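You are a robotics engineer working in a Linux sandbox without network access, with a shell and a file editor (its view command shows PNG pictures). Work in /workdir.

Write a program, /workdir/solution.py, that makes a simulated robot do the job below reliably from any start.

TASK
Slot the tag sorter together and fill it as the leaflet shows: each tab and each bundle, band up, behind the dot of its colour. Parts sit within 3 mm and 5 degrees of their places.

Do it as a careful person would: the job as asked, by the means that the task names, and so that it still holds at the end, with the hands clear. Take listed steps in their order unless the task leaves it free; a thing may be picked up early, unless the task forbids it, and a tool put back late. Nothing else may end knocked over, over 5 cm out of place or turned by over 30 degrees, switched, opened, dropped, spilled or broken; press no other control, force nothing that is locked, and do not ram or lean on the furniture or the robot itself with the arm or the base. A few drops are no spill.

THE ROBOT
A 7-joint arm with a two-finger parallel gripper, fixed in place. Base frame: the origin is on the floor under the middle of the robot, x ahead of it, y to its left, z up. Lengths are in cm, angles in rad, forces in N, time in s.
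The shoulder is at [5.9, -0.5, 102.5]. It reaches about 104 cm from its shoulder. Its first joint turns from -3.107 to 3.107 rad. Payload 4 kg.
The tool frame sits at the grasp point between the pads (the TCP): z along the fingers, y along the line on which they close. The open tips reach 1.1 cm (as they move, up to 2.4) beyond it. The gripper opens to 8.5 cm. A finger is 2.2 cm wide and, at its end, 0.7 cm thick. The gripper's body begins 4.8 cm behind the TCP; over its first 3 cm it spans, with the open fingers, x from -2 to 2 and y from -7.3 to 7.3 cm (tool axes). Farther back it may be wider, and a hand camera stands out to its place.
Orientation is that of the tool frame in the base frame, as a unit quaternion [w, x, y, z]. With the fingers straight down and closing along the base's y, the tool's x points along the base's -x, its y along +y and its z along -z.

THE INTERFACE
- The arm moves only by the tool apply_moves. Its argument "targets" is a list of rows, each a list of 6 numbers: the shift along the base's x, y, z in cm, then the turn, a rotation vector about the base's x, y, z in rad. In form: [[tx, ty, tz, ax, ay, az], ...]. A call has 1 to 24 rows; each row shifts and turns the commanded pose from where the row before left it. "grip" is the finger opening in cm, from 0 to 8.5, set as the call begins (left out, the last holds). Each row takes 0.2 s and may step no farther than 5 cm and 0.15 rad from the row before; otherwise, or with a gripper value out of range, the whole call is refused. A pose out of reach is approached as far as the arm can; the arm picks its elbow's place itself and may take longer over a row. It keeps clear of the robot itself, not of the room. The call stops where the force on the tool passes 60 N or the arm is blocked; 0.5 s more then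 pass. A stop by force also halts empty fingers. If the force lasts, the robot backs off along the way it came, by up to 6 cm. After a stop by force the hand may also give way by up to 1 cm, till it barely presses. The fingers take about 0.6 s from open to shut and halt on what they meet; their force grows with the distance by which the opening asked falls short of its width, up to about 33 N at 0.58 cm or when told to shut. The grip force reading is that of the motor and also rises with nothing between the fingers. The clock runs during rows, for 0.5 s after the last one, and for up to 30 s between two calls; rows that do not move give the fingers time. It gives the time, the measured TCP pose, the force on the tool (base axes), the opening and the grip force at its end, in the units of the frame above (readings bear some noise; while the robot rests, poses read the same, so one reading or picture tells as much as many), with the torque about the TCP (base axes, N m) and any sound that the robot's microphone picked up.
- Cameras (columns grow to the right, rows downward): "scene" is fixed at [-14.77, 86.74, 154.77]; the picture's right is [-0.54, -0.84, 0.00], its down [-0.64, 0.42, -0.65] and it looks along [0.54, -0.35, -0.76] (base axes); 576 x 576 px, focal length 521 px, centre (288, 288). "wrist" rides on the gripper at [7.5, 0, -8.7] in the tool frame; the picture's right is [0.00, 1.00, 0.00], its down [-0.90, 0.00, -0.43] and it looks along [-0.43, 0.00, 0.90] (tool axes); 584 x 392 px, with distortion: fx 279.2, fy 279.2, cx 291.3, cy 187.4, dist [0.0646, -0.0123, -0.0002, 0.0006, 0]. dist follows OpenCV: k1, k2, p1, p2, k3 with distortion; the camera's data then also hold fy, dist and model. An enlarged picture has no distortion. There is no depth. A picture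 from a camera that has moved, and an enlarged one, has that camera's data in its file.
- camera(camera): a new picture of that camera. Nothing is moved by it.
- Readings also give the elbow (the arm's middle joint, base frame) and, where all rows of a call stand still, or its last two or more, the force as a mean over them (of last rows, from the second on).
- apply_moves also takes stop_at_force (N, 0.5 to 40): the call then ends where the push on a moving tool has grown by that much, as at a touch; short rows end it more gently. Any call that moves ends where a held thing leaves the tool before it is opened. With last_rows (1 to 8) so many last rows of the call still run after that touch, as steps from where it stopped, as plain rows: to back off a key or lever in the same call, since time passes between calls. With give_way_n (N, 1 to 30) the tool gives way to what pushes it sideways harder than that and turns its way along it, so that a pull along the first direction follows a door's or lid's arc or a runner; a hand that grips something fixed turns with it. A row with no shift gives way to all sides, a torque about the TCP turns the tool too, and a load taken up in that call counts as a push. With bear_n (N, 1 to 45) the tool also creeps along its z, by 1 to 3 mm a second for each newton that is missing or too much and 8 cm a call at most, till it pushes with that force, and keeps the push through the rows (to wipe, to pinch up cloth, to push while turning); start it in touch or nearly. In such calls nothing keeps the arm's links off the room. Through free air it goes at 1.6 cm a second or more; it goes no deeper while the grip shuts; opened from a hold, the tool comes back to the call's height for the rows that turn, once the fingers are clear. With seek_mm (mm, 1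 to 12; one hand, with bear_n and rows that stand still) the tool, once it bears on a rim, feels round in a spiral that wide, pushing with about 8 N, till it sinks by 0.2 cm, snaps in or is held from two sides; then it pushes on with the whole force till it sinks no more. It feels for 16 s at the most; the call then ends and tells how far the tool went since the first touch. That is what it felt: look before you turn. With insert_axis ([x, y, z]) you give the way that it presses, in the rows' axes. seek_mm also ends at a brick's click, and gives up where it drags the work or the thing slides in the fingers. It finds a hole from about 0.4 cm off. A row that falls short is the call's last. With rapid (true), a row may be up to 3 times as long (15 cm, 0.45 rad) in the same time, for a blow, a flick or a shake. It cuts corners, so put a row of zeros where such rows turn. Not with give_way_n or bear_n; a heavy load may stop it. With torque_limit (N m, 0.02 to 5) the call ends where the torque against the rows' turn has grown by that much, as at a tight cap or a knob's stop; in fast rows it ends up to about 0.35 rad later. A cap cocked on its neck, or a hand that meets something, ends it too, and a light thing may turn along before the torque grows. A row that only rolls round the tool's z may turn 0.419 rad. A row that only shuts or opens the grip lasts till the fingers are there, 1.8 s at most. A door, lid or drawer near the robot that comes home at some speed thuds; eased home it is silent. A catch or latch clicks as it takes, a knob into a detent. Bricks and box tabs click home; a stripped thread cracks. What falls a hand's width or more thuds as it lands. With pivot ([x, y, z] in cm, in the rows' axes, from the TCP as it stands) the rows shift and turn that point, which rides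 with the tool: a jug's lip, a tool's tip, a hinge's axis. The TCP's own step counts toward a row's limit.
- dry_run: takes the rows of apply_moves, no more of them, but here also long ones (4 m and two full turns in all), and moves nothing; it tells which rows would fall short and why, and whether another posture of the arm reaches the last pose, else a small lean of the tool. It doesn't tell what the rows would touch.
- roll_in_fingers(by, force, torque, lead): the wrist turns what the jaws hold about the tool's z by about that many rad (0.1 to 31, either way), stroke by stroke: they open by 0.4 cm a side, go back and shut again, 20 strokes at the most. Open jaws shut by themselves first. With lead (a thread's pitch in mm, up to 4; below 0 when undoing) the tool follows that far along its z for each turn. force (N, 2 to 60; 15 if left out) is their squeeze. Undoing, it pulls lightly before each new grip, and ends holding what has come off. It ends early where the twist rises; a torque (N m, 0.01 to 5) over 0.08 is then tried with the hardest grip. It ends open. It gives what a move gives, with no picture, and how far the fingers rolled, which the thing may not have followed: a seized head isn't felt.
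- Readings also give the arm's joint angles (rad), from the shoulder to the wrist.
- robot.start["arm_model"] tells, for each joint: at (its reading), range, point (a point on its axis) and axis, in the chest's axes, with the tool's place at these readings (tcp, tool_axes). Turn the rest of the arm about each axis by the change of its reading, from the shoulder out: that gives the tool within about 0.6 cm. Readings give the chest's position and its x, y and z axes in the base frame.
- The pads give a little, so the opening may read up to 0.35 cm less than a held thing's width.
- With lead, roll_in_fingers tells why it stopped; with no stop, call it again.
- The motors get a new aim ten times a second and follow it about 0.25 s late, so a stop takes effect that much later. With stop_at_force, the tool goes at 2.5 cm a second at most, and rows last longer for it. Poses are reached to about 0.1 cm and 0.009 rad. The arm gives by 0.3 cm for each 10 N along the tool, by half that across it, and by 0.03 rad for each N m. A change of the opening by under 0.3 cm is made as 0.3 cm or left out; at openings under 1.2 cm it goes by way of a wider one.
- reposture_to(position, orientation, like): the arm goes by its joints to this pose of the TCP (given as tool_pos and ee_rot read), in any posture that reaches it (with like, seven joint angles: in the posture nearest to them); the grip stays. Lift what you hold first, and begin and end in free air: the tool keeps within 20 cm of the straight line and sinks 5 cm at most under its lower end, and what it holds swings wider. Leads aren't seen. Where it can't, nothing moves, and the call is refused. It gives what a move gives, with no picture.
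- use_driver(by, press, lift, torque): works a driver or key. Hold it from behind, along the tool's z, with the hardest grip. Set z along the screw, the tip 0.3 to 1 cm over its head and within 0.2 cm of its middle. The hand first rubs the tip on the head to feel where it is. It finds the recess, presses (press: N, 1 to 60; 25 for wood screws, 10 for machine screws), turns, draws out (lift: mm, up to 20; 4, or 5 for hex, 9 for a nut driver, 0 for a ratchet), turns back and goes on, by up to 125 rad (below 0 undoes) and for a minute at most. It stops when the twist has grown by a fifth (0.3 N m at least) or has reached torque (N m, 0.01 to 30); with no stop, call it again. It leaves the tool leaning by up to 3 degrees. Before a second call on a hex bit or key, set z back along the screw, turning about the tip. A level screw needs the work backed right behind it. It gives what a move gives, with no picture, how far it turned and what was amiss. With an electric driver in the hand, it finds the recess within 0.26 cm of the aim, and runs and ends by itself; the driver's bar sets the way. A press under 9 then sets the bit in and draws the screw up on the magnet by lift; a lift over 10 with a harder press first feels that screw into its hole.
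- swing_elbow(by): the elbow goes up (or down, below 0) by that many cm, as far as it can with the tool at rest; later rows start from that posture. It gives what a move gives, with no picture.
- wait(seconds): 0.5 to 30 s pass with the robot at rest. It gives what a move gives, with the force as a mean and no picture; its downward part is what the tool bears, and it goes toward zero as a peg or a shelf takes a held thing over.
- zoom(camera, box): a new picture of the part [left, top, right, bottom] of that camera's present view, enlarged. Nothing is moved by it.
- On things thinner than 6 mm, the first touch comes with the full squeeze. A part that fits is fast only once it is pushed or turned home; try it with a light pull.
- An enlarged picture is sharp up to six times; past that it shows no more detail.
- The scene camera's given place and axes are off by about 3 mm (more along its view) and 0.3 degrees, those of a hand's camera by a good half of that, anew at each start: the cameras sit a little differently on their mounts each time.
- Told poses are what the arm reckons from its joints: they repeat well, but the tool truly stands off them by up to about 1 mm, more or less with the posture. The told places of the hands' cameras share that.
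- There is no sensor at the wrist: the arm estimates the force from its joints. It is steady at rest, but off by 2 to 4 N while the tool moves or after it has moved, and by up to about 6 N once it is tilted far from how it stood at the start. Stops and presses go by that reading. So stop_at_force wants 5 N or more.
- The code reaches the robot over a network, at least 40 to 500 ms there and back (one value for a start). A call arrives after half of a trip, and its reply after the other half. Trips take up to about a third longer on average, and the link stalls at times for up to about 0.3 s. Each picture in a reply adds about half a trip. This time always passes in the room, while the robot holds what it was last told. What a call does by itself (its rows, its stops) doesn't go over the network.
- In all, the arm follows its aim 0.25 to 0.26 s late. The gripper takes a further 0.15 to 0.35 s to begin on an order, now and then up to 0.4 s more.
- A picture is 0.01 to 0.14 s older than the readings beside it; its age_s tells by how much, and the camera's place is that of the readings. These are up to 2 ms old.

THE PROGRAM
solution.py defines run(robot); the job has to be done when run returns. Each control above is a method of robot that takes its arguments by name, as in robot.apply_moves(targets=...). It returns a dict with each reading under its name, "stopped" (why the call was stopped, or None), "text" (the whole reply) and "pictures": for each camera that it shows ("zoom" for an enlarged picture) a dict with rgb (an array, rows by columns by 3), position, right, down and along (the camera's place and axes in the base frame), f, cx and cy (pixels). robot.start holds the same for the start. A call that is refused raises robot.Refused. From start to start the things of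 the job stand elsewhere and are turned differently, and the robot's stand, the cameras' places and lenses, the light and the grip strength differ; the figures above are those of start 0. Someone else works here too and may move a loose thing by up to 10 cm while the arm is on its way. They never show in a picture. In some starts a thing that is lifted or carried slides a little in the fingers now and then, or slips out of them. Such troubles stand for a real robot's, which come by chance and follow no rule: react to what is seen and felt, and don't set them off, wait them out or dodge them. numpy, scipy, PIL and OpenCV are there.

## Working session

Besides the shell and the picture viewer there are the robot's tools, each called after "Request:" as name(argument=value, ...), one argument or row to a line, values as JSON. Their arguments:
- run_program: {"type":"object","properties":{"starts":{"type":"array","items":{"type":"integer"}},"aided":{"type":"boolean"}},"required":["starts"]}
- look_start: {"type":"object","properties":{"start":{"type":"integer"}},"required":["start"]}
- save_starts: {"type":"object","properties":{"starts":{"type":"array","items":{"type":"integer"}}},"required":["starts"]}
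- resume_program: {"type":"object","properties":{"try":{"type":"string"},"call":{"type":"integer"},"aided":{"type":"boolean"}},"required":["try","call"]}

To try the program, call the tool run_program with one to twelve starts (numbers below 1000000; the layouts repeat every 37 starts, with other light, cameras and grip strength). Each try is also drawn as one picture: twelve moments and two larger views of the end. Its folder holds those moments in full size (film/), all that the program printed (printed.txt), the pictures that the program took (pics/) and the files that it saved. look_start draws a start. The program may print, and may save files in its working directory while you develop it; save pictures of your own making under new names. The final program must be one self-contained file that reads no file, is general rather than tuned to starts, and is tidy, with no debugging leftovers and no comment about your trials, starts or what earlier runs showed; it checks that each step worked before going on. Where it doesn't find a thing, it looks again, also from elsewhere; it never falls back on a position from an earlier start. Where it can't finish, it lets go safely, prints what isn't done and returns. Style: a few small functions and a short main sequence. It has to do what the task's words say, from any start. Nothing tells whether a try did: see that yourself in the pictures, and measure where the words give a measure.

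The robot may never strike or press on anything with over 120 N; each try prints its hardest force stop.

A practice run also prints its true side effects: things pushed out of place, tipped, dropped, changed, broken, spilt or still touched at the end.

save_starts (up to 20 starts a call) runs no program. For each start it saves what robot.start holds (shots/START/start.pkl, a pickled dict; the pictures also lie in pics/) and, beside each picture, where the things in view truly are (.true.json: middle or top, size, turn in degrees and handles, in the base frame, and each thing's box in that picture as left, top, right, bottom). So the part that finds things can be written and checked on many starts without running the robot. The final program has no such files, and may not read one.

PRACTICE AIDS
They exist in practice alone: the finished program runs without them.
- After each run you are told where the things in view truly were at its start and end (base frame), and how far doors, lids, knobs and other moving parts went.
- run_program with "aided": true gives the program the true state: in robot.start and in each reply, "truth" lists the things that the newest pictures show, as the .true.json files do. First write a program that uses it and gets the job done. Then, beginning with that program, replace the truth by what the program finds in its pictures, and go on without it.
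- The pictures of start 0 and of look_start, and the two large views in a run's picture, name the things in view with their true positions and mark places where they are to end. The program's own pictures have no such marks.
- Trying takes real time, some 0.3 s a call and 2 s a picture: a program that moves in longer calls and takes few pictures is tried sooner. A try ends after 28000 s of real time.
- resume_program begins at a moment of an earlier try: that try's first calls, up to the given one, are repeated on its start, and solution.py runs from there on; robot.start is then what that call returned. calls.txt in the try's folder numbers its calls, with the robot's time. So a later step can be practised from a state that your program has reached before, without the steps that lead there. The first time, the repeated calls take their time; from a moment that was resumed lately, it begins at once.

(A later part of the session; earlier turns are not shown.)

```bash
cd /workdir && cat p4_job.py
```

```text
# ----------------------------------------------------------------- the job

class Job:
    """What is known of the sorter and its parts, and the steps that put them together."""

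    def __init__(self, robot):
        self.robot, self.arm = robot, Arm(robot)
        self.sorter, self.order, self.steps = None, None, []
        self.mat, self.stands = None, []    # the mat's top, under the base as it was first seen
        self.rng = np.random.default_rng(0)

    @property
    def parts(self):
        return [part for step in self.steps for part in step]

    @property
    def overhead(self):
        """A height that is clear of all parts, wherever they stand."""
        return self.sorter[2, 3] + BUNDLE.shape.height + 1.5

    @property
    def ahead(self):
        return self.arm.azimuth(self.sorter[:3, 3])

    def facing(self, at):
        """The pose of a part, or that turned half round, as the wrist can best take it."""
        behind = abs(wrap(yaw_of(at) - self.ahead - np.pi / 6)) > np.pi / 2
        return at @ pose(turn=np.pi * behind * UP)

    def goal(self, part):
        return self.facing(self.sorter @ part.place)

    def solids(self, but=()):
        """The base and the parts with a known place, as (shape, pose)."""
        return [(BASE, self.sorter)] + [
            (part.kind.shape, self.goal(part) if part.seated else part.at) for part in self.parts
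            if part not in but and (part.seated or part.at is not None)]

    def rise(self, height):
        """Lifts the lowest point of the hand, or of what it holds, straight up to `height`."""
        missing = height - apply(self.arm.aim, self.arm.lowest)[2]
        if missing > 0.3:
            self.arm.move(self.arm.leaned(raised(self.arm.aim, missing)))

    def view(self, target, yaw, distance, tilt=(0, 0, 0), points=None):
        floor = self.overhead + (6 if self.arm.load else 0)
        self.rise(floor)
        goal = self.arm.viewpoint(target, yaw, distance, tilt, floor)
        self.arm.run_rows(self.arm.path_to(goal))   # a view from short of it will do as well
        self.arm.check_hold()
        return self.arm.look(points)

    # -- finding the sorter

    def lookouts(self):
        """Wide views from the hand: first where the base is thought to be, then all round."""
        arm = self.arm
        picture = self.robot.camera(camera="scene")["pictures"]["scene"]
        hint = find_row(View(picture, camera_pose(picture)))
        level = apply(arm.tool, arm.lowest)[2]
        for at in (hint and hint[0], self.sorter):
            if at is not None:
                target = apply(at, DOTS[2])
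                arm.move(arm.viewpoint(target, arm.azimuth(target), 34, 0.25 * at[:3, 0], level - 5))
                yield arm.look()
        first = arm.azimuth(arm.tool[:3, 3])
        for azimuth in first + 0.6 * np.array([0, -1, -2, -3, -2, -1, 0, 1, 2, 3]):
            if abs(azimuth) < 2.4:
                post = pose((*arm.shoulder[:2], level + 6), azimuth * UP)
                arm.move(post @ pose((45, 0, 0), (0, -0.5, 0)) @ DOWNWARD)
                yield arm.look()

    def find_sorter(self):
        """Finds the base by its dots; returns the view that showed it."""
        for view in self.lookouts():
            found = find_row(view)
            if found:
                at, self.order = found
                if self.sorter is not None:     # it still lies at the same height
                    eye = view.camera[:3, 3]
                    at[:3, 3] = eye + (at[:3, 3] - eye) * (self.sorter[2, 3] - eye[2]) / (at[2, 3] - eye[2])
                self.sorter = at
                return view
        raise Trouble("the base is not to be found")

    def prepare(self):
        """Finds the sorter, measures the hand camera against its dots and looks for the parts."""
        arm = self.arm
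        twist = arm.reading["joint angles"][6]
        for _ in range(2):
            arm.move(turned_about(arm.aim, arm.aim[:3, 3], -twist / 2 * UP), grip=TAB.opening)
        views = [self.find_sorter()]
        wood = views[0].project(apply(self.sorter, DOTS * (1, 0, 0)))
        arm.cast = views[0].cast + np.median(sample(views[0].chroma, wood)[0], 0) - CHROMA["wood"]
        self.steps = leaflet(self.order)
        middle, along = apply(self.sorter, DOTS[2]), self.sorter[:3, 0]
        for turn, distance, tilt in ((-1, 34, 0), (-1, 22, 0.3), (0, 22, -0.15), (1, 22, 0.3), (1, 34, 0)):
            views.append(self.view(middle, self.ahead + turn * np.pi / 2, distance, tilt * along,
                                   apply(self.sorter, DOTS)))
        wide = self.survey_views()
        fix, self.sorter = calibrate(views + wide, self.sorter, self.order)
        arm.mount = arm.mount @ fix
        for view in wide:
            view.camera = view.camera @ fix
        self.find_parts(wide)
        self.map_stands()

    def map_stands(self):
        """Notes the racks and the rail, which are where the parts are waiting."""
        self.mat = raised(self.sorter, -BASE_HEIGHT)
        self.stands = [(shape, self.sorter @ at) for shape, at in SURROUNDINGS]
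        for part in self.parts:
            stand, lift = part.kind.stand, 0.2 if part.kind is TAB else -1
            if part.at is not None and apply(part.at, part.kind.shape.foot)[2] > self.mat[2, 3] + lift:
                self.stands.append((stand, raised(part.at, self.mat[2, 3] + stand.height - part.at[2, 3])))

    def track(self, views, held=()):
        """Measures the sorter anew. Tells whether it is still about where it was."""
        walls = [part for part in self.steps[0] if part.seated]
        pieces = [(BASE, HERE)] + [(WALL.shape, part.place) for part in walls]
        at, quality = fit(pieces, self.sorter, views, (0.5, 0.5, 0, 0, 0, 0.012),
                          (0.3, 0.3, 0.001, 1e-4, 1e-4, 0.006), [*self.solids(walls)[1:], *held])
        if quality > 0.6:
            self.sorter = at
        return quality > 0.6

    def regain(self):
        """Finds the sorter again after it has been moved."""
        self.rise(self.overhead + 10)
        self.track([self.find_sorter()])
        if not self.track([self.view(self.sorter[:3, 3], self.ahead, 24, 0.4 * self.sorter[:3, 0])]):
            raise Trouble("the sorter does not look as it should")

    # -- finding the parts

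    def views_round(self, point, slant=1.0, points=None):
        """Views of a place from above and from all sides."""
        azimuth = self.arm.azimuth(point)
        axes = slant * pose(turn=azimuth * UP)[:3, :2]
        return [self.view(point, azimuth + turn, 27, axes @ tilt, points) for turn, tilt in (
            (-1, (0.4, -0.1)), (-1, (0.2, -0.5)), (0, (0, -0.25)),
            (1, (-0.2, -0.5)), (1, (-0.4, -0.1)), (0, (0, 0.25)))]

    def survey_views(self, shift=0):
        places = [(x, -5) for x in (-35, -12, 12, 35)] + [(x, 7) for x in (30, 10, -10, -30)]
        return [self.view(apply(self.sorter, (x, y + np.sign(y) * shift, 0)), self.ahead, 32 + shift,
                          -y / 32 * self.sorter[:3, 0]) for x, y in places]

    def find_parts(self, views):
        """Gives each loose part the place where the views show it standing, if they do."""
        for part in self.parts:
            part.at = None
        for kind in (BUNDLE, WALL, DIVIDER, TAB):
            loose = [part for part in self.parts if part.kind is kind and not part.seated]
            for colour in dict.fromkeys(part.colour for part in loose):
                wanted = [part for part in loose if part.colour == colour]
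                found = self.candidates(views, kind, colour)[:len(wanted)]
                found.sort(key=lambda at: np.linalg.norm(at[:3, 3] - self.arm.shoulder))
                for part, at in zip(wanted, found):
                    part.at = self.facing(at)

    def candidates(self, views, kind, colour):
        """Poses where something like this part stands, the likeliest first."""
        shape, solids, found = kind.shape, self.solids(), []
        rail = 0.25 * (kind is TAB)     # a tab stands on the mat or sits on a rail
        names = [colour] if colour else ["wood", "pale", *COLOURS]

        def is_new(at):
            return all(other.distance(there, [apply(at, shape.foot / 2)]) > 0.6
                       for other, there in solids)

        level = shape.height - BASE_HEIGHT + rail
        for guess in filter(is_new, patches(views, names, self.sorter, level, shape)):
            at, quality = fit([(shape, HERE)], guess, views, (0.9, 0.7, rail, 0, 0, 0.6 / shape.length),
                              (1, 1, 0.02 + rail, 0.005, 0.005, 0.3), solids, self.sorter[2, 3] - 0.5)
            if quality > 0.76 and is_new(at):
                found.append((quality, at))
                solids.append((shape, at))
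        return [at for _, at in best_first(found)]

    def measure(self, part, guess, rise=0.3):
        """The part's pose from two close views, or None if it is not near `guess`."""
        shape, top = part.kind.shape, guess[:3, 3]
        towards = guess[:3, 0] * np.sign(np.cross(guess[:3, 0], UP) @ (self.arm.shoulder - top))
        upright = self.arm.viewpoint(top, yaw_of(guess), 18, floor=self.overhead)
        lean = max(upright[:3, 2] @ np.cross(UP, towards), 0)
        points = apply(guess, np.clip(shape.corners, -9, 9))
        views = [self.view(top, yaw_of(guess), 18, tilt * towards, points) for tilt in (lean + 0.35, 0)]
        rest = self.solids([part]), self.sorter[2, 3] - 0.5
        at, _ = fit([(shape, HERE)], guess, views, (0.7, 0.6, rise, 0, 0, 0.4 / shape.length),
                    (1, 1, 1, 0.02, 0.002, 0.3), *rest)
        at, quality = fit([(shape, HERE)], at, views, (0.08, 0.08, 0.08, 0.1, 0.016, 0),
                          (0.2, 0.2, 0.2, 0.06, shape.length / 4000, 0.05), *rest)
        return at if quality > 0.68 and self.has_colour(part, at, views[-1]) else None

    def has_colour(self, part, at, view):
        top = apply(at, np.outer(np.linspace(-1, 1, 9), (1.2, 0, 0)))
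        return sample(view.mask(part.colour), view.project(top)).mean() > 0.3

    def hunt(self, part, point):
        """The part's pose, however it has fallen, or None if it is not near the point."""
        solids = self.solids([part])
        centre = self.mat @ pose(apply(inverse(self.mat), point) * (1, 1, 0))
        views = self.views_round(apply(centre, UP))
        for quality, at in find_fallen(part, views, centre, solids, self.rng):
            corners = apply(at, part.kind.shape.corners)
            middle = corners.mean(0)
            if quality > 0.8 and all(shape.distance(there, [middle]) > 0.15 for shape, there in solids):
                views += self.views_round(middle, 1.5, corners)
                quality, at = best_way_up(part, at, views, solids)
                return self.facing(at) if quality > 0.68 else None
        return None

    def sightings(self, part):
        """Ever wider searches for the part; each gives its pose, or None."""
        last, near = part.at, part.near
        if near is not None:
            yield self.hunt(part, near)
        if last is not None:
            yield self.measure(part, last)
            near = last[:3, 3] if near is None else near
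            yield self.hunt(part, last[:3, 3])
        for shift in (0, 5):
            views = self.survey_views(shift)
            if not self.track(views):
                self.regain()
            self.find_parts(views)
            if part.at is not None:
                yield self.measure(part, part.at)
        places = apply(self.mat, list(itertools.product(range(-36, 37, 18), (-7, 11), [0])))
        for place in sorted(places, key=lambda p: 0 if near is None else np.linalg.norm(p - near)):
            yield self.hunt(part, place)

    def locate(self, part):
        part.at = next((at for at in self.sightings(part) if at is not None), None)
        if part.at is None:
            raise Trouble(f"the {part} is not to be found")
        part.seated = self.sits(part, part.at)
        if part.near is not None or part.at[2, 2] < 0.98:
            part.near = apply(part.at, part.kind.shape.foot / 2)

    # -- planning a grasp

    def clearance(self, part, tool, grasp):
        """How near the hand, open at `tool` and then shutting, comes to anything."""
        hand = hand_at(tool, grasp.opening)
        others = [(shape, at) for shape, at in self.solids([part]) + self.stands
                  if shape.distance(at, apply(tool, np.outer((0, -12, -24), UP))) < 14]
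        gap = room(hand, [*others, (part.kind.shape, part.at)])
        if gap > 0 and others:
            gap = min(gap, room(gripper_at(tool, grasp.width), others) + 0.2)
        return gap

    def above_mat(self, tool, grasp):
        return bottom(hand_at(tool, grasp.width)) - self.mat[2, 3]

    def way_to(self, tool):
        """Poses that lead from high over `tool` down to it, at last along the fingers."""
        before = tool @ pose(-APPROACH * UP)
        high = raised(before, self.overhead + 9 - before[2, 3])
        return [self.arm.leaned(self.arm.neutral(high[:3, 3])), self.arm.leaned(high), before, tool]

    def top_grasps(self, part):
        """Grasps of the part's top that are in reach, as (cost, pose to tip it to, grasp)."""
        kind, shape = part.kind, part.kind.shape
        foot = apply(part.at, shape.foot + 0.6 * UP)
        lean = np.degrees(np.arcsin(part.at[2, 1]))
        rolls = np.arange(-6, 6.5, 0.5) if abs(lean) < 8 else [lean]
        entry = raised(self.goal(part), kind.entry + 0.6)
        fingers = ((0, kind.depth, kind.opening), (8, kind.depth, shape.thickness + 0.9),
                   (16, 0.7 * kind.depth, shape.thickness + 0.9))
        for roll, pitch, (price, depth, opening) in itertools.product(rolls, range(-28, 29, 2), fingers):
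            tipped = turned_about(part.at, foot, np.radians(roll - lean) * part.at[:3, 0])
            tool = top_grasp(HERE, depth, np.radians(pitch))
            stretch = max(self.arm.stretch(at @ tool) for at in (tipped @ pose(2 * UP), entry))
            cost = (price + 3 * abs(roll) + 0.15 * abs(pitch) + 4 * max(stretch - EASY_REACH, 0)
                    + 100 * max(stretch - REACH + 0.1, 0))
            if stretch < REACH + 0.3:
                yield cost, tipped, Grasp(inverse(tool), shape.thickness, opening)

    def plan_grasp(self, part):
        """The pose to tip the part to and the grasp to seat it with; None if it must be stood up."""
        if part.at[2, 2] < 0.6:
            return None
        for _, tipped, grasp in cheapest_first(self.top_grasps(part)):
            tool = tipped @ inverse(grasp.hold)
            if self.above_mat(tool, grasp) > 0.3 and self.clearance(part, tool, grasp) > 0.15:
                upright = part.at[2, 2] > 0.98
                return (tipped, grasp) if upright or self.arm.reaches([tool]) else None
        return None

    def regrasps(self, part, at):
        """Ways to take the part, turning it to `at`, and put it down better: (cost, grasp, rest)."""
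        arm, shape = self.arm, part.kind.shape
        for area, hold, width in pinches(shape):
            tool = at @ inverse(hold)
            across = 2 * np.abs(apply(inverse(tool) @ part.at, shape.corners)[:, 1]).max()
            grasp = Grasp(hold, width, across + 1)
            if (tool[2, 2] > -0.3 or across > WIDEST or arm.stretch(tool) > REACH - 0.5
                    or self.above_mat(tool, grasp) < -0.1):
                continue
            cost = (2 * (1 + tool[2, 2]) ** 2 + 0.2 * arm.twist(tool) - min(area, 2) ** 0.5
                    + 0.1 * np.linalg.norm(apply(hold, shape.foot / 2) - UP) + self.rng.uniform(0, 0.2))
            for rest in rests(shape):
                down = self.mat @ rest @ inverse(hold)
                gap, lying = self.above_mat(down, grasp), 1 - rest[2, 2]
                if down[2, 2] < -0.2 and gap > 0.6 - 1.6 * lying:
                    price = 2 * (1 + down[2, 2]) ** 2 + 3 * lying
                    yield cost + price, grasp, raised(rest, max(0.4 - gap, 0.4 * lying))

    def next_grasp(self, part, at):
        """About where the hand will be when it takes the part from `at`, as (tool, opening)."""
        if at[2, 2] < 0.5:
            tips = pose(at[:3, 3] - at[:3, 2], np.arctan2(*-at[1::-1, 2]) * UP)
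            return top_grasp(tips, 0, -0.8), part.kind.shape.length + 1
        tools = [top_grasp(self.facing(at), part.kind.depth, pitch) for pitch in (0, 0.4, -0.4)]
        return min(tools, key=lambda tool: max(self.arm.stretch(tool), 71)), part.kind.opening

    def spots(self, rest):
        """Where to put a part down, upright behind the sorter or lying across a rack: (pose, margin)."""
        if rest[2, 2] < 0.5:
            return [(frame(at[:3, 3], self.mat[:3, :3]) @ rest, 0.3)
                    for shape, at in self.stands if shape is DIVIDER.stand]
        return [(self.mat @ pose((x, y, 0), k * np.pi / 12 * UP) @ rest, 1.5)
                for x, y, k in itertools.product(range(-30, 31, 6), (8, 11, 14), range(24))]

    def free_spot(self, part, grasp, rest):
        """The handiest spot where there is room to put the part down and to take it again."""
        arm, solids, found = self.arm, self.solids([part]), []
        for at, margin in self.spots(rest):
            tool, (after, opening) = at @ inverse(grasp.hold), self.next_grasp(part, at)
            if max(arm.stretch(tool), arm.stretch(after)) < EASY_REACH:
                cost = arm.twist(tool) + arm.twist(after) + self.rng.uniform(0, 0.3)
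                found.append((cost, at, margin, tool, after, opening))
        free = ((at, tool) for _, at, margin, tool, after, opening in cheapest_first(found)
                if room([(part.kind.shape, at), *hand_at(tool, grasp.opening)], solids + self.stands) > margin
                and room(hand_at(after, opening), solids) > 1)
        return next((at for at, tool in itertools.islice(free, 8)
                     if arm.reaches(self.way_to(tool))), None)

    def plan_regrasp(self, part):
        """The pose that gripping turns the part to, the grasp, and the pose to put it down in."""
        middle = apply(part.at, part.kind.shape.foot / 2)
        for skew, margin in ((0, 0.22), (0.3, 0.1), (-0.3, 0.1), (0.6, 0.1), (-0.6, 0.1), (0, -0.1)):
            at, tried = turned_about(part.at, middle, skew * UP), set()
            for _, grasp, rest in cheapest_first(self.regrasps(part, at)):
                tool, way = at @ inverse(grasp.hold), np.r_[grasp.hold[:3, :3], rest[:3, :3]].tobytes()
                if way not in tried and self.clearance(part, tool, grasp) > margin:
                    tried.add(way)
                    if self.arm.reaches(self.way_to(tool)):
                        spot = self.free_spot(part, grasp, rest)
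                        if spot is not None:
                            return at, grasp, spot
        raise Trouble("the fingers cannot get at it")

    # -- moving a part

    def take(self, part, at, grasp):
        """Grips the part, which that tips to the pose `at`, and lifts it a little."""
        arm = self.arm
        tool = at @ inverse(grasp.hold)
        before = tool @ pose(-APPROACH * UP)
        hover = raised(before, max(self.overhead - bottom(hand_at(before, grasp.opening)), 0))
        arm.move(arm.leaned(hover), grip=grasp.opening)
        arm.move(before)
        if arm.feel(tool, 10) and offset(arm.tool, tool)[2] > 0.3:
            raise Trouble("the fingers met something on their way round it")
        arm.grip(0)
        if abs(arm.reading["grip_width"] - grasp.width) > 0.25:
            raise Trouble("the fingers did not close on its faces")
        x, _, z, _, pitch, _ = offset(tool, arm.tool)
        arm.load, arm.width = part.kind.shape, grasp.width
        arm.hold = inverse(pose((x, 0, z), (0, pitch, 0))) @ grasp.hold
        arm.move(pose(2 * (at[:3, 2] if at[2, 2] > 0.98 else UP)) @ tool, step=0.6)

    def stand_up(self, part):
        """Puts a fallen or hemmed-in part on a free bit of the mat, upright if that can be done."""
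        arm = self.arm
        arm.move(self.way_to(arm.neutral(part.at[:3, 3]))[0])
        at, grasp, spot = self.plan_regrasp(part)
        there = self.way_to(at @ inverse(grasp.hold))
        arm.move(there[1])
        self.take(part, at, grasp)
        tool = spot @ inverse(arm.hold)
        onward = self.way_to(tool)
        for goal in (there[1], there[0], *onward[:2], raised(tool, 1.5)):
            arm.move(goal)
        axis = np.abs(arm.hold[1, :3])      # the pads close along it, and the part may swing round it
        play = np.r_[0.4 * (1 - axis), 0.1 * axis]
        self.see_hold(arm.look(), arm.hold, play, play / 2 + np.repeat((0.03, 0.003), 3))
        for height in (0.6, -0.15):
            arm.feel(raised(spot, height) @ inverse(arm.hold), 7, step=0.25)
        self.let_go(part, grasp.opening)
        for goal in onward[1::-1]:
            arm.move(goal)
        part.near = apply(spot, part.kind.shape.foot / 2)

    def carry(self, part, goal):
        """Takes the held part to above `goal`, higher than all that stands along the way."""
        arm, shape = self.arm, part.kind.shape
        way = np.linspace(apply(arm.tool, arm.lowest), goal[:3, 3], 30)
        height = 2 + max(at[2, 3] for other, at in self.solids([part])
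                         if other.distance(at, way * (1, 1, 0) + at[2, 3] * UP) < shape.length / 2 + 3)
        self.rise(height)
        above = raised(goal, height + shape.height - goal[2, 3])
        arm.move(arm.leaned(above @ inverse(arm.hold)))

    def see_hold(self, view, guess, span, spread):
        """Measures how the part sits in the fingers, as it may have slid."""
        arm = self.arm
        at, quality = fit([(arm.load, HERE)], arm.tool @ guess, [view], span, spread)
        if quality > 0.6:
            arm.hold = inverse(arm.tool) @ at

    def line_up(self, part, nudge, loose):
        """Brings the held part to just over its seat and looks at both; returns the seat."""
        arm = self.arm
        for _ in range(3):
            arm.feel(raised(self.goal(part), part.kind.entry + 1.6) @ inverse(arm.hold), 8)
            view = arm.look()
            self.see_hold(view, arm.hold @ pose(-0.7 * UP), (0.25, 0.1, 1.2, 0, 0.03 * loose, 0),
                          (0.08, 0.1, 1.0, 0.004, 0.004 + 0.02 * loose, 0.006))
            if self.track([view], [(arm.load, arm.tool @ arm.hold)]):
                seat = self.goal(part) @ pose((*nudge, 0))
                over = raised(seat, part.kind.entry + 0.5 + 0.5 * loose) @ inverse(arm.hold)
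                arm.feel(over, 8)
                arm.trim(arm.leaned(over, REACH))
                return seat
            self.regain()
            self.carry(part, self.goal(part))
        raise Trouble("its seat does not look as it should")

    def push_home(self, seat):
        """Lowers the held part into `seat`, rubbing it lengthwise if an end rides up.

        Tells whether it went all the way.
        """
        arm = self.arm
        for rub, slack in ((0, 0.15), (0.25, 0.3)):
            if rub:
                pressed = raised(arm.tool @ arm.hold, -0.5)
                arm.follow([pressed @ pose((x, 0, 0)) @ inverse(arm.hold)
                            for x in rub * np.sin(np.arange(17) * np.pi / 8)], 30)
            arm.feel(raised(seat, -0.8) @ inverse(arm.hold), 12, step=0.35)
            if (arm.tool @ arm.hold)[2, 3] < seat[2, 3] + slack:
                return True
        return False

    def let_go(self, part, opening):
        """Opens the fingers and draws them back."""
        arm = self.arm
        if arm.load:
            part.at, arm.load = arm.tool @ arm.hold, None
        arm.grip(opening)
        arm.move(arm.leaned(arm.aim @ pose(-APPROACH * UP), REACH), step=1.2)

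    def insert(self, part):
        """Seats the held part, shifting it a little after each jam."""
        for attempt, nudge in enumerate([(0, 0), (0, 0), *part.kind.nudges]):
            if self.push_home(self.line_up(part, nudge, attempt > 0)):
                return
        raise Trouble("it jams in its seat")

    def put_back(self, part, source):
        """Stands the held part where it was taken from."""
        self.carry(part, source)
        self.arm.feel(raised(source, -0.5) @ inverse(self.arm.hold), 10)

    # -- checking

    def sits(self, part, at):
        middle = pose(part.kind.shape.foot / 2)
        error = offset(self.goal(part) @ middle, at @ middle)
        return np.linalg.norm(error[:3]) < 0.25 and np.linalg.norm(error[3:]) < 0.07

    def confirm(self, part, views):
        """Sees whether the part is in its place, with a closer look if the views leave a doubt."""
        goal = self.goal(part)
        at, quality = fit([(part.kind.shape, HERE)], goal, views, (0.3, 0.3, 0, 0, 0, 0),
                          (0.3, 0.3, 0.02, 0.01, 0.005, 0.03), self.solids([part]))
        if quality < 0.7 or np.linalg.norm(offset(goal, at)[:3]) > 0.18:
            at = self.measure(part, goal)
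            if at is None:
                at = self.measure(part, raised(goal, part.kind.entry / 2), part.kind.entry / 2 + 0.3)
        part.at, part.seated = at, at is not None and self.sits(part, at)

    def inspect(self, part):
        yaw, tilt = yaw_of(self.goal(part)), 0.4 * self.sorter[:3, 0]
        views = [self.view(self.goal(part)[:3, 3] - 2 * UP, yaw, 20, tilt)]
        if not self.track(views, [(part.kind.shape, self.goal(part))]):
            self.regain()
        self.confirm(part, views)

    def inspect_all(self):
        views = [self.view(apply(self.sorter, (x, 0, 4)), self.ahead, 26, tilt * self.sorter[:3, 0])
                 for x, tilt in ((-11, 0.45), (0, 0.45), (11, 0.45), (11, 0), (0, 0), (-11, 0))]
        if not self.track(views):
            self.regain()
        for part in self.parts:
            self.confirm(part, views)

    # -- the steps

    def seat(self, part, tipped, grasp):
        self.take(part, tipped, grasp)
        self.carry(part, self.goal(part))
        self.insert(part)
        self.let_go(part, part.kind.opening)
        part.near = None
        self.inspect(part)

    def recover(self, part, source):
        """Empties the hand after a mishap, and notes where to look for the part."""
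        arm = self.arm
        if arm.load:
            self.put_back(part, source)
        back = source[:3, 3] - arm.tool[:3, 3]
        part.at, part.near = source, arm.tool[:3, 3] + back * min(0.5, 6 / np.linalg.norm(back))
        self.let_go(part, min(max(arm.reading["grip_width"] + 1, part.kind.opening), 8.5))
        self.rise(self.overhead + 6)
        arm.move(arm.leaned(arm.neutral(arm.aim[:3, 3])))

    def install(self, part):
        """One try at getting the part to its place, or if it has fallen, on to its foot."""
        self.locate(part)
        if part.seated:
            return
        source = part.at
        try:
            plan = self.plan_grasp(part)
            if plan:
                self.seat(part, *plan)
            else:
                self.stand_up(part)
        except Trouble as trouble:
            print(f"{part}: {trouble}")
            self.recover(part, source)
            self.locate(part)

    def urgency(self, part):
        """First what lies on the base, then free parts, then fallen ones, last hemmed-in ones."""
        if part.at is None:
            return 4, 0
        distance = np.linalg.norm(part.at[:3, 3] - self.arm.shoulder)
        if room([(part.kind.shape, part.at)], [(BASE, raised(self.sorter, h)) for h in (0, 2, 4)]) < 0.2:
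            return 0, distance
        if part.at[2, 2] < 0.98:
            return 2, distance
        fingers = gripper_at(*self.next_grasp(part, part.at))[:4]
        return 1 if room(fingers, self.solids([part])) > 0.3 else 3, distance

    def do_step(self, step):
        """Seats all parts of one step of the leaflet; one that keeps failing waits for the others."""
        tries = dict.fromkeys(step, 0)
        while not all(part.seated for part in step):
            part = min((part for part in step if not part.seated),
                       key=lambda part: (tries[part] // 3, *self.urgency(part)))
            tries[part] += 1
            if tries[part] > 9:
                raise Trouble(f"gave up on the {part}")
            self.install(part)

    def withdraw(self):
        """Leaves the hand empty, above the work and back from it."""
        if self.arm.load:
            self.arm.feel(raised(self.arm.aim, -20), 8)
            self.arm.load = None
            self.arm.grip(BUNDLE.opening)
        if self.sorter is not None:
            self.rise(self.overhead + 8)


def run(robot):
    job = Job(robot)
    try:
        job.prepare()
        for _ in range(3):
            for step in job.steps:
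                job.do_step(step)
            job.inspect_all()
            if all(part.seated for part in job.parts):
                break
    except (Trouble, robot.Refused) as trouble:
        print(f"Stopped: {trouble}")
    job.withdraw()
    missing = [str(part) for part in job.parts if not part.seated] if job.parts else ["anything"]
    print(f"Not in place: {', '.join(missing)}" if missing else "The sorter is built and filled.")
```

```bash
cd /workdir && cat dev_tail.py dev_drop.py dev.py rec.py && ls runs | tail -20 && nproc
```

```text
# ======================= DEV LOGGING (not in the final program)
import pickle, functools, traceback, time as _t
np.set_printoptions(precision=2, suppress=True, linewidth=200)
_LOG = open('log.txt', 'w'); _D = []; _J = [None]; _stack = []
def _log(*a):
    print('%6.1f' % _J[0].arm.reading['time_s'] if _J[0] else '', ' ' * len(_stack), *a, file=_LOG, flush=True)
def _d6(a, b):
    o = offset(a, b); return np.r_[o[:3], np.degrees(o[3:])]
def _wrap(cls, name, after=None, before=False):
    f = getattr(cls, name)
    @functools.wraps(f)
    def g(self, *a, **k):
        if before: _log(name.upper(), *[x for x in a if isinstance(x, Part)])
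        _stack.append(name)
        try: r = f(self, *a, **k)
        finally: _stack.pop()
        if after: after(self, r, *a, **k)
        return r
    setattr(cls, name, g)
_init = Job.__init__
def _i(self, robot): _init(self, robot); _J[0] = self
Job.__init__ = _i
_zoom = [None]
def _look(self, v, *a):
    r = self.reading; p = dict(self.reply['pictures']['zoom']); p['rgb'] = cv2.imencode('.png', np.asarray(p['rgb']))[1]; j = _J[0]
    _D.append(dict(tag='/'.join(_stack), pic=p, tool=self.tool, mount=self.mount, cast=v.cast, width=r['grip_width'], truth=self.reply.get('truth'), before=_B[0], t=r['time_s'],
                   q=r['joint angles'], elbow=r['elbow'], hold=self.hold if self.load else None, sorter=j.sorter, parts=[(str(q), q.at, q.seated) for q in j.parts]))
_wrap(Arm, 'look', _look)
_B = [None]; _look0 = Arm.look
def _l(self, *a): _B[0] = self.tool; return _look0(self, *a)
Arm.look = _l
_fit = fit
def fit(pieces, start, views, span, spread, *a, **k):
    at, q = _fit(pieces, start, views, span, spread, *a, **k)
    if 'candidates' not in _stack and 'hunt' not in _stack: _log('fit', _stack[-1], 'pic', len(_D) - 1, _d6(start, at), 'q %.2f' % q)
    return at, q
def _rows(self, ok, path, **o):
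    r = self.reading
    if not ok or np.abs(offset(path[-1], self.tool)[:3]).max() > .2:
        t = [l for l in r['text'].split('\n') if 'reach' in l]
        _log('rows', _stack[-2:], str(r['stopped'])[:40], t[0][:90] if t else '', 'left', _d6(self.tool, path[-1])[:3], 'F', r['force'], 'w', r['grip_width'], *(['q', r['joint angles'], 'elbow', r['elbow'], 'tcp', r['tool_pos'], str(r['stopped'])[15:90]] if r['stopped'] and 'force' not in r['stopped'] else []))
_wrap(Arm, 'run_rows', _rows)
_wrap(Arm, 'trim', lambda s, r, goal: _log('trim', _d6(goal, s.tool)))
def _truth(self):
    T = self.reading.get('truth')
    if not T or not self.load: return ''
    at = self.tool @ self.hold; c = apply(at, self.load.foot / 2)
    x = min((x for x in T if 'centre' in x), key=lambda x: np.linalg.norm(x['centre'] - c))
    return ('truth', x['name'], (x['centre'] - c) @ at[:3, :3], x.get('tilt'))
def _push(self, ok, seat): _log('push', ok, _d6(seat, self.arm.tool @ self.arm.hold), *_truth(self.arm))
_wrap(Job, 'push_home', _push)
_wrap(Job, 'see_hold', lambda s, r, *a: _log('hold', *_truth(s.arm)) if _truth(s.arm) else None)
_wrap(Job, 'take', lambda s, r, p, *a: _log('took', 'w', s.arm.reading['grip_width'], 'pitch %.0f' % np.degrees(np.arcsin(s.arm.hold[0, 2])), 'roll %.1f' % np.degrees(np.arcsin(s.arm.tool[2, 1])), *_truth(s.arm)))
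_wrap(Job, 'prepare', lambda s, r: _log('mount', _d6(MOUNT, s.arm.mount), 'sorter', s.sorter[:3, 3], '%.2f' % np.degrees(yaw_of(s.sorter)), s.order, 'cast', s.arm.cast))
_wrap(Job, 'find_parts', lambda s, r, v: _log('found', *['%s(%.1f,%.1f,%.1f)' % (str(p)[:3], *offset(s.sorter, p.at)[:3]) if p.at is not None else 'NO ' + str(p) for p in s.parts if not p.seated]))
_wrap(Job, 'confirm', lambda s, r, p, v: None if p.seated else _log('NOT SEATED', p, None if p.at is None else _d6(s.goal(p), p.at)))
def _where(s, p, at): return '' if at is None else 'uvz %s up %s' % (offset(s.mat, at @ pose(p.kind.shape.foot / 2))[:3], at[2, :3])
_Q = [[], []]
_wrap(Job, 'hunt', lambda s, r, p, pt: _log('HUNT', p, 'at', apply(inverse(s.mat), pt)[:2], 'pic', len(_D) - 1, '->', _where(s, p, r), 'wide', _Q[0], 'last', np.array(_Q[1][-(4 if p.kind is TAB else 2):])))
_ff = find_fallen; _ms = marks_share; _bw = best_way_up
def find_fallen(*a):
    r = _ff(*a); _Q[0] = np.array([q for q, _ in r[:3]]); return r
def marks_share(*a):
    r = _ms(*a); _Q[1].append(r); return r
def _pr(s, r, p):
    at, g, spot = r; t = at @ inverse(g.hold); d = spot @ inverse(g.hold)
    _log('REGRASP w %.1f open %.1f skew %.1f tilt %.0f->%.0f twist %.1f->%.1f' % (g.width, g.opening, np.linalg.norm(offset(at, p.at)[3:]), np.degrees(np.arccos(-t[2, 2])), np.degrees(np.arccos(-d[2, 2])), s.arm.twist(t), s.arm.twist(d)), 'area %.2f' % [a for a, h, _ in pinches(p.kind.shape) if h is g.hold][0], 'to', _where(s, p, spot))
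_wrap(Job, 'plan_regrasp', _pr)
_wrap(Job, 'plan_grasp', lambda s, r, p: _log('NARROW', r[1].opening) if r and r[1].opening != p.kind.opening else None)
_wrap(Arm, 'reaches', lambda s, r, p: None if r else _log('dry no'))
_wrap(Job, 'stand_up', before=True)
_lg = Job.let_go
def _let(self, part, o):
    if 'stand_up' in _stack: _log('RELEASE', *_truth(self.arm), 'F', self.arm.reading['force'])
    _lg(self, part, o)
Job.let_go = _let
for _n in ('install', 'regain', 'put_back', 'inspect_all', 'survey_views', 'find_sorter'): _wrap(Job, _n, before=True)
for _n in ('measure', 'track', 'candidates', 'carry', 'line_up', 'let_go', 'inspect'): _wrap(Job, _n)
for _n in ('move', 'feel'): _wrap(Arm, _n)
_print = print
def print(*a, **k):
    _print(*a, **k)
    if 'file' not in k: _log('PRINT', *a)
_run = run
def run(robot):
    t = _t.process_time()
    try: _run(robot)
    except Exception: _log(traceback.format_exc()); raise
    finally:
        _log('cpu %.0f s, %d pictures' % (_t.process_time() - t, len(_D))); pickle.dump(_D, open('data.pkl', 'wb'))

# ======================= DEV: injected drops
_P = dict(wall=0.0, divider=0.25, tab=0.4, bundle=0.3); _COLLECT = False
_rng = [None]; _dropped = set(); _carry = Job.carry
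def _c(self, part, goal):
    arm = self.arm
    if _rng[0] is None: _rng[0] = np.random.default_rng(int(abs(self.sorter[0, 3] * 1e6)) % 100000)
    rng = _rng[0]
    if part in _dropped or _stack[-1] != 'install' or rng.random() > _P[part.kind.name]: return _carry(self, part, goal)
    _dropped.add(part); moves = []; move = Arm.move; aim = arm.aim
    def fake(s, g, **k): moves.extend(s.path_to(g, 0.5)[1:]); s.aim = g
    Arm.move = fake; _carry(self, part, goal); Arm.move = move; arm.aim = aim
    up = sum(np.linalg.norm((m - aim)[:2, 3]) < 0.3 for m in moves)
    n = min(int(rng.uniform(0.6 * up, up + 24)), len(moves) - 1)
    if n > up: arm.move(moves[up])
    t = moves[n]; t = arm.leaned(turned_about(t, apply(t, arm.lowest), (*rng.normal(0, 0.08, 2), 0)), REACH)
    arm.move(t); _log('DROP', part, 'at', offset(self.sorter, arm.tool @ arm.hold)[:3])
    arm.grip(part.kind.shape.thickness + 1.2); arm.run_rows(arm.path_to(moves[min(n + 8, len(moves) - 1)], 3.3), grip=0); arm.grip(0)
    if _COLLECT:
        arm.load = None; p = apply(t, TIP * UP); p[2] = self.sorter[2, 3]
        part.at = None; _stack.append('lost:' + str(part)); self.views_round(p); _stack.pop(); _D[-1]['point'] = p
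        part.seated = True; part.place = raised(part.place, -60); raise _Skip()
    arm.check_hold()
Job.carry = _c
class _Skip(Exception): pass
_install = Job.install
def _in(self, part):
    try: _install(self, part)
    except _Skip: pass
Job.install = _in
if _COLLECT: Job.inspect_all = lambda self: None
import pickle,sys,time
for f in ('p1_geom','p2_vision'): exec(open(f'/workdir/{f}.py').read())
np.set_printoptions(precision=2,suppress=True,linewidth=170)
def draw(view,pieces,at,blockers=(),floor=0,scale=1,im=None,col=(255,0,255)):
    o=Outline(view,pieces,at,blockers,floor)
    if im is None: im=cv2.resize(view.rgb.astype(np.uint8),None,fx=scale,fy=scale,interpolation=cv2.INTER_CUBIC)
    for p in view.project(apply(at,o.points)):
        q=(p+.5)*scale-.5; cv2.circle(im,(int(q[0]*16),int(q[1]*16)),12,col,-1,cv2.LINE_AA,4)
    return im
def d6(a,b):
    m=inverse(a)@b; return np.r_[m[:3,3],np.degrees(turn_of(m))]
def data(run): return pickle.load(open(f'/workdir/runs/{run}/data.pkl','rb'))
def view_of(d,mount=None):
    p=dict(d['pic']); p['rgb']=cv2.imdecode(p['rgb'],1)
    return View(p,d['tool']@(d['mount'] if mount is None else mount),gripper_at(d['tool'],d['width']),d['cast'])
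def kind_of(n): return [k for k in (WALL,DIVIDER,TAB,BUNDLE) if n.endswith(k.name)][0]
def true_pose(x): return pose(np.array(x['centre'])+UP*kind_of(x['name']).shape.height/2,np.radians(x['yaw'])*UP)
def save(ims,cols=2,name='m1'):
    h=max(i.shape[0] for i in ims); w=max(i.shape[1] for i in ims)
    ims=[np.pad(i,((0,h-i.shape[0]),(0,w-i.shape[1]),(0,0))) for i in ims]
    while len(ims)%cols: ims.append(ims[0]*0)
    cv2.imwrite(f'/workdir/tmp/{name}.png',np.vstack([np.hstack(ims[k:k+cols]) for k in range(0,len(ims),cols)])[...,::-1])
import sys,re
# python3 rec.py RUN_startS [t0 t1]: recovery story, one line per event
L=open(f'/workdir/runs/{sys.argv[1]}/log.txt').read().split('\n'); t0,t1=map(float,sys.argv[2:4] or (0,1e9)); last=''
for l in L:
    s=re.sub(r'\s+',' ',l.strip()).replace('[ ','[').replace(' ]',']')
    try: t=float(s.split()[0])
    except Exception: t=t0
    if not t0<=t<=t1: continue
    s=s.split(' ',1)[-1]
    if s.startswith('HUNT'): s=re.sub(r' at \[.*?\]| wide.*(?= last)' if 'uvz' in s else r' last.*','',s)
    elif s.startswith('REGRASP'): s=re.sub(r' open \S+| twist \S+| up \[.*','',s)
    elif s.startswith(('DROP','NARROW','NOT SEA','push False','REGAIN','Trace')) or s.startswith('PRINT') and 'slipped' not in s: pass
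    elif s.startswith('RELEASE'): s=re.sub(r' F .*','',s)
    elif 'left th' in s: s='LEFT '+s[:30]
    else: continue
    if s[:60]!=last[:60]: print('%4.0f'%t,s[:140])
    last=s
016_start3
016_start4
016_start5
016_start6
016_start7
017_start17
017_start18
017_start19
017_start20
017_start21
017_start22
018_start0
019_start17
019_start18
020_start23
020_start24
020_start25
020_start26
020_start27
020_start28
2
```

```bash
cd /workdir && python3 rec.py 020_start26 | cut -c1-220 | tail -40
```

```text
 133 push False [-0. -0.02 0.35 -0.08 0.11 0.1] truth long wall [-0.09 -0.13 -0.22] 0
 149 push False [-0.03 -0.04 0.46 0.14 0.02 0.15] truth long wall [-0.07 -0.09 -0.34] 0
 163 push False [-0.01 -0.07 0.62 0.19 0.34 0.01] truth long wall [-0.07 -0.13 -0.49] 0
 314 DROP divider at [-23.01 -0.82 13.21]
 385 HUNT divider pic 50 -> uvz [-24.13 1.83 1.11] up [0.08 0.98 -0.2] last [0.74 0.31]
 531 HUNT divider pic 70 -> uvz [-24.12 1.83 1.11] up [0.08 0.98 -0.2] last [0.75 0.3]
 536 PRINT divider: the fingers cannot get at it
 603 HUNT divider pic 82 -> uvz [-24.13 1.83 1.12] up [0.07 0.98 -0.2] last [0.73 0.32]
 664 HUNT divider pic 94 -> uvz [-24.14 1.84 1.11] up [0.07 0.98 -0.2] last [0.74 0.32]
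 669 PRINT divider: the fingers cannot get at it
 734 HUNT divider pic 106 -> uvz [-24.15 1.84 1.12] up [0.07 0.98 -0.2] last [0.75 0.3]
 795 HUNT divider pic 118 -> uvz [-24.13 1.84 1.11] up [0.07 0.98 -0.19] last [0.77 0.3]
 800 PRINT divider: the fingers cannot get at it
 864 HUNT divider pic 130 -> uvz [-24.15 1.85 1.12] up [0.07 0.98 -0.2] last [0.73 0.3]
 926 HUNT divider pic 142 -> uvz [-24.13 1.84 1.1] up [0.08 0.98 -0.2] last [0.75 0.31]
 931 PRINT divider: the fingers cannot get at it
 995 HUNT divider pic 154 -> uvz [-24.13 1.84 1.1] up [0.07 0.98 -0.21] last [0.77 0.3]
1059 HUNT divider pic 166 -> uvz [-24.15 1.85 1.09] up [0.07 0.98 -0.2] last [0.75 0.31]
1063 PRINT divider: the fingers cannot get at it
1127 HUNT divider pic 178 -> uvz [-24.12 1.84 1.11] up [0.07 0.98 -0.2] last [0.78 0.31]
1188 HUNT divider pic 190 -> uvz [-24.14 1.83 1.11] up [0.07 0.98 -0.2] last [0.77 0.29]
1193 PRINT divider: the fingers cannot get at it
1257 HUNT divider pic 202 -> uvz [-24.13 1.84 1.11] up [0.07 0.98 -0.2] last [0.77 0.31]
1322 HUNT divider pic 214 -> uvz [-24.14 1.83 1.1] up [0.08 0.98 -0.2] last [0.78 0.29]
1328 PRINT divider: the fingers cannot get at it
1393 HUNT divider pic 226 -> uvz [-24.13 1.84 1.1] up [0.08 0.98 -0.2] last [0.79 0.29]
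1458 HUNT divider pic 238 -> uvz [-24.12 1.83 1.13] up [0.07 0.98 -0.2] last [0.76 0.3]
1462 PRINT divider: the fingers cannot get at it
1526 HUNT divider pic 250 -> uvz [-24.14 1.82 1.11] up [0.07 0.98 -0.2] last [0.75 0.3]
1526 PRINT Stopped: gave up on the divider
1531 PRINT Not in place: divider, blue tab, yellow tab, red tab, green tab, purple tab, blue bundle, yellow bundle, red bundle, green bundle, pur
```

```bash
cd /workdir && cat pv.py; cat tmp/d11.py; python3 pv.py 020_start26 39 41 46 49
```

```text
# python3 pv.py RUN i j k ... : montage of the dev pictures
import sys,pickle,cv2,numpy as np
D=pickle.load(open(f'/workdir/runs/{sys.argv[1]}/data.pkl','rb'))
ims=[]
for i in map(int,sys.argv[2:]):
    im=cv2.imdecode(D[i]['pic']['rgb'],1)[...,::-1]; im=np.ascontiguousarray(cv2.resize(im,(640,int(640*im.shape[0]/im.shape[1])),interpolation=cv2.INTER_AREA))
    cv2.putText(im,f"{i} {D[i]['tag'][-30:]} t={D[i]['t']:.0f}",(4,16),0,.5,(0,255,255),1); ims.append(im)
h=max(i.shape[0] for i in ims); ims=[np.pad(i,((0,h-i.shape[0]),(0,0),(0,0))) for i in ims]
if len(ims)%2 and len(ims)>1: ims.append(ims[0]*0)
out=ims[0] if len(ims)==1 else np.vstack([np.hstack(ims[k:k+2]) for k in range(0,len(ims),2)])
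cv2.imwrite('/workdir/tmp/m1.png',out)
# offline planner test on the hunted poses
import pickle,sys,time
for f in ('p1_geom','p2_vision','p3_arm','p4_job'): exec(open(f'/workdir/{f}.py').read())
np.set_printoptions(precision=2,suppress=True,linewidth=170)
cases=pickle.load(open('tmp/cases.pkl','rb')); P=pickle.load(open('tmp/poses.pkl','rb'))
def kind_of(n): return [k for k in (WALL,DIVIDER,TAB,BUNDLE) if n.endswith(k.name)][0]
class R:
    start=pickle.load(open('shots/0/start.pkl','rb')); n=0
    def dry_run(self,targets): R.n+=1; return dict(text='')
def job_of(k):
    r,i,name=cases[k]; D=pickle.load(open(f'runs/{r}/data.pkl','rb')); d=D[i]
    j=Job(R()); j.steps=leaflet(COLOURS)
    d0=[x for x in D if x['parts'] and x['parts'][0][1] is not None][0]
    j.sorter=d0['sorter']
    for p,(n,at,se) in zip(j.parts,d0['parts']): p.at=at
    j.map_stands(); j.sorter=d['sorter']; me=None
    for p,(n,at,se) in zip(j.parts,d['parts']):
        p.at=at; p.seated=se and at is not None
        if n==name and at is None and not se: me=p
    if me is None: me=[p for p,(n,at,se) in zip(j.parts,d['parts']) if n==name and at is None][-1]
    me.at=j.facing(P[k]); return j,me
for k in map(int,sys.argv[1:]):
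    j,p=job_of(abs(k))
    if __import__("os").environ.get("LAST"):
        for q in j.steps[1]:
            if q is not p and p.kind is DIVIDER: q.seated=True
    if k<0: p.at=j.plan_regrasp(p)[2]; p.at=j.facing(raised(p.at,1.2+j.mat[2,3]-bottom([(p.kind.shape,p.at)])))
    1; t=time.process_time(); R.n=0
    plan=j.plan_grasp(p); t1=time.process_time()-t
    head='%2d %-13s up %s uv %s'%(k,cases[abs(k)][2],p.at[2,:3],offset(j.mat,p.at@pose(p.kind.shape.foot/2))[:3])
    if plan: print(head,'DIRECT pitch %.0f open %.1f %.1fs'%(np.degrees(np.arcsin(plan[1].hold[0,2])),plan[1].opening,t1),flush=True); continue
    try:
        at,g,spot=j.plan_regrasp(p); head+=' skew %.1f'%np.linalg.norm(offset(at,p.at)[3:]); tool=at@inverse(g.hold); dn=spot@inverse(g.hold)
        area=[a for a,x,_ in pinches(p.kind.shape) if x is g.hold][0]
        print(head,'w %.1f area %.2f tilt %.0f->%.0f twist %.1f->%.1f room %.2f'%(g.width,area,np.degrees(np.arccos(-tool[2,2])),np.degrees(np.arccos(-dn[2,2])),j.arm.twist(tool),j.arm.twist(dn),j.clearance(p,tool,g)),'upright' if spot[2,2]>.9 else 'LYING',offset(j.mat,spot)[:2],'%.0f+%.0fs'%(t1,time.process_time()-t-t1),flush=True)
    except Trouble as e: print(head,e,'%.0fs'%(time.process_time()-t),flush=True)
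```

View /workdir/tmp/m1.png

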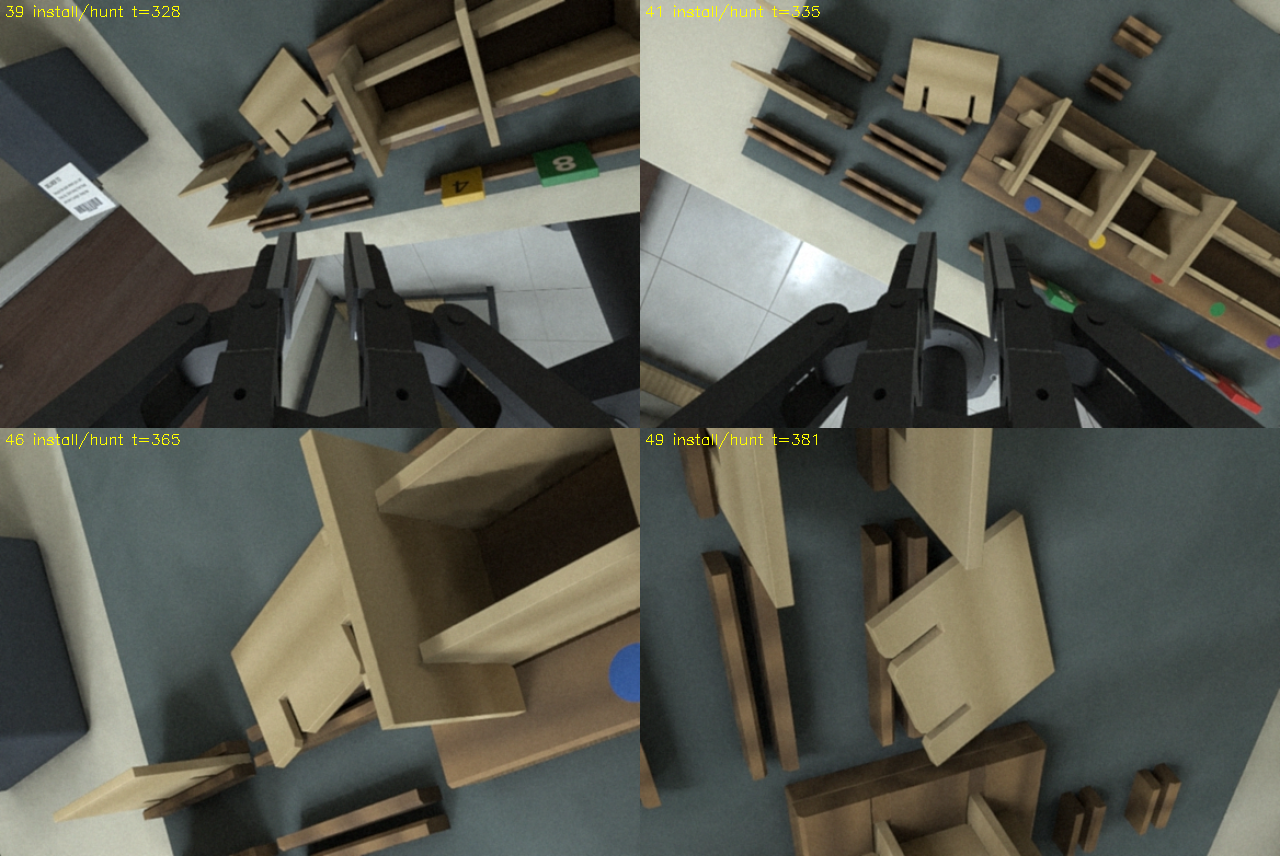

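```bash
cd /workdir && python3 rec.py 020_start27 | cut -c1-160 | tail -42
```

```text
 241 DROP divider at [-23.14 -1.22 13.06]
 303 HUNT divider pic 47 -> uvz [-23.41 -3.94 1.36] up [0. -1. -0.] last [0.75 0.32]
 360 HUNT divider pic 59 -> uvz [-23.4 -3.94 1.39] up [0. -1. -0.01] last [0.75 0.32]
 364 REGRASP w 5.6 skew 0.0 tilt 0->nan area 0.44 to uvz [-24.82 -9.51 1.8]
 391 RELEASE truth divider [-0.07 0.02 0.03] 90
 521 HUNT divider pic 80 -> uvz [-24.77 -9.47 1.37] up [0. -1. -0.] last [0.79 0.33]
 526 REGRASP w 7.0 skew 0.0 tilt 45->45 area 0.69 to uvz [30. 11. 2.8]
 569 RELEASE truth divider [0.07 -0.28 0.05] 7
 632 HUNT divider pic 93 -> uvz [32.54 11.05 0.19] up [-0. 1. 0.01] last [0.81 0.37]
 634 REGRASP w 5.6 skew 0.0 tilt 0->nan area 0.64 to uvz [-24.84 -5.12 1.8]
 662 RELEASE truth divider [-0.02 0.02 0.03] 90
 723 HUNT divider pic 106 -> uvz [-24.85 -5.13 1.4] up [0. -1. -0.] last [0.81 0.33]
 727 REGRASP w 7.0 skew 0.0 tilt 45->45 area 0.79 to uvz [-24. 11. 2.8]
 766 RELEASE truth divider [0.04 -0.32 0.08] 6
 828 HUNT divider pic 119 -> uvz [-22.71 13.27 0.2] up [0. 1. 0.] last [0.79 0.34]
 833 REGRASP w 5.6 skew 0.0 tilt 15->15 area 0.46 to uvz [-24.84 -5.12 1.88]
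 859 RELEASE truth divider [0. 0.02 0.] 90
 923 HUNT divider pic 132 -> uvz [-24.8 -5.08 1.34] up [-0. -1. 0.] last [0.79 0.33]
 927 REGRASP w 7.0 skew 0.0 tilt 45->45 area 0.69 to uvz [-30. 11. 2.8]
 963 RELEASE truth divider [0.06 -0.27 0.06] 6
1022 HUNT divider pic 145 -> uvz [-28.66 13.24 0.2] up [0. 1. 0.] last [0.82 0.35]
1026 REGRASP w 5.6 skew 0.0 tilt 15->15 area 0.46 to uvz [-24.82 -9.51 1.88]
1034 PRINT divider: the fingers did not close on its faces
1093 HUNT divider pic 157 -> uvz [-19.52 12.2 0.19] up [0. 1. 0.] last [0.78 0.34]
1149 HUNT divider pic 169 -> uvz [-19.53 12.2 0.19] up [0. 1. 0.] last [0.78 0.34]
1153 REGRASP w 5.6 skew 0.0 tilt 0->nan area 0.88 to uvz [-24.84 -5.12 1.8]
1180 RELEASE truth divider [0.08 0.06 -0.03] 90
1188 PRINT Stopped: gave up on the divider
1189 PRINT Not in place: divider, blue tab, yellow tab, red tab, green tab, purple tab, blue bundle, yellow bundle, red bundle, green bundle, pur
```

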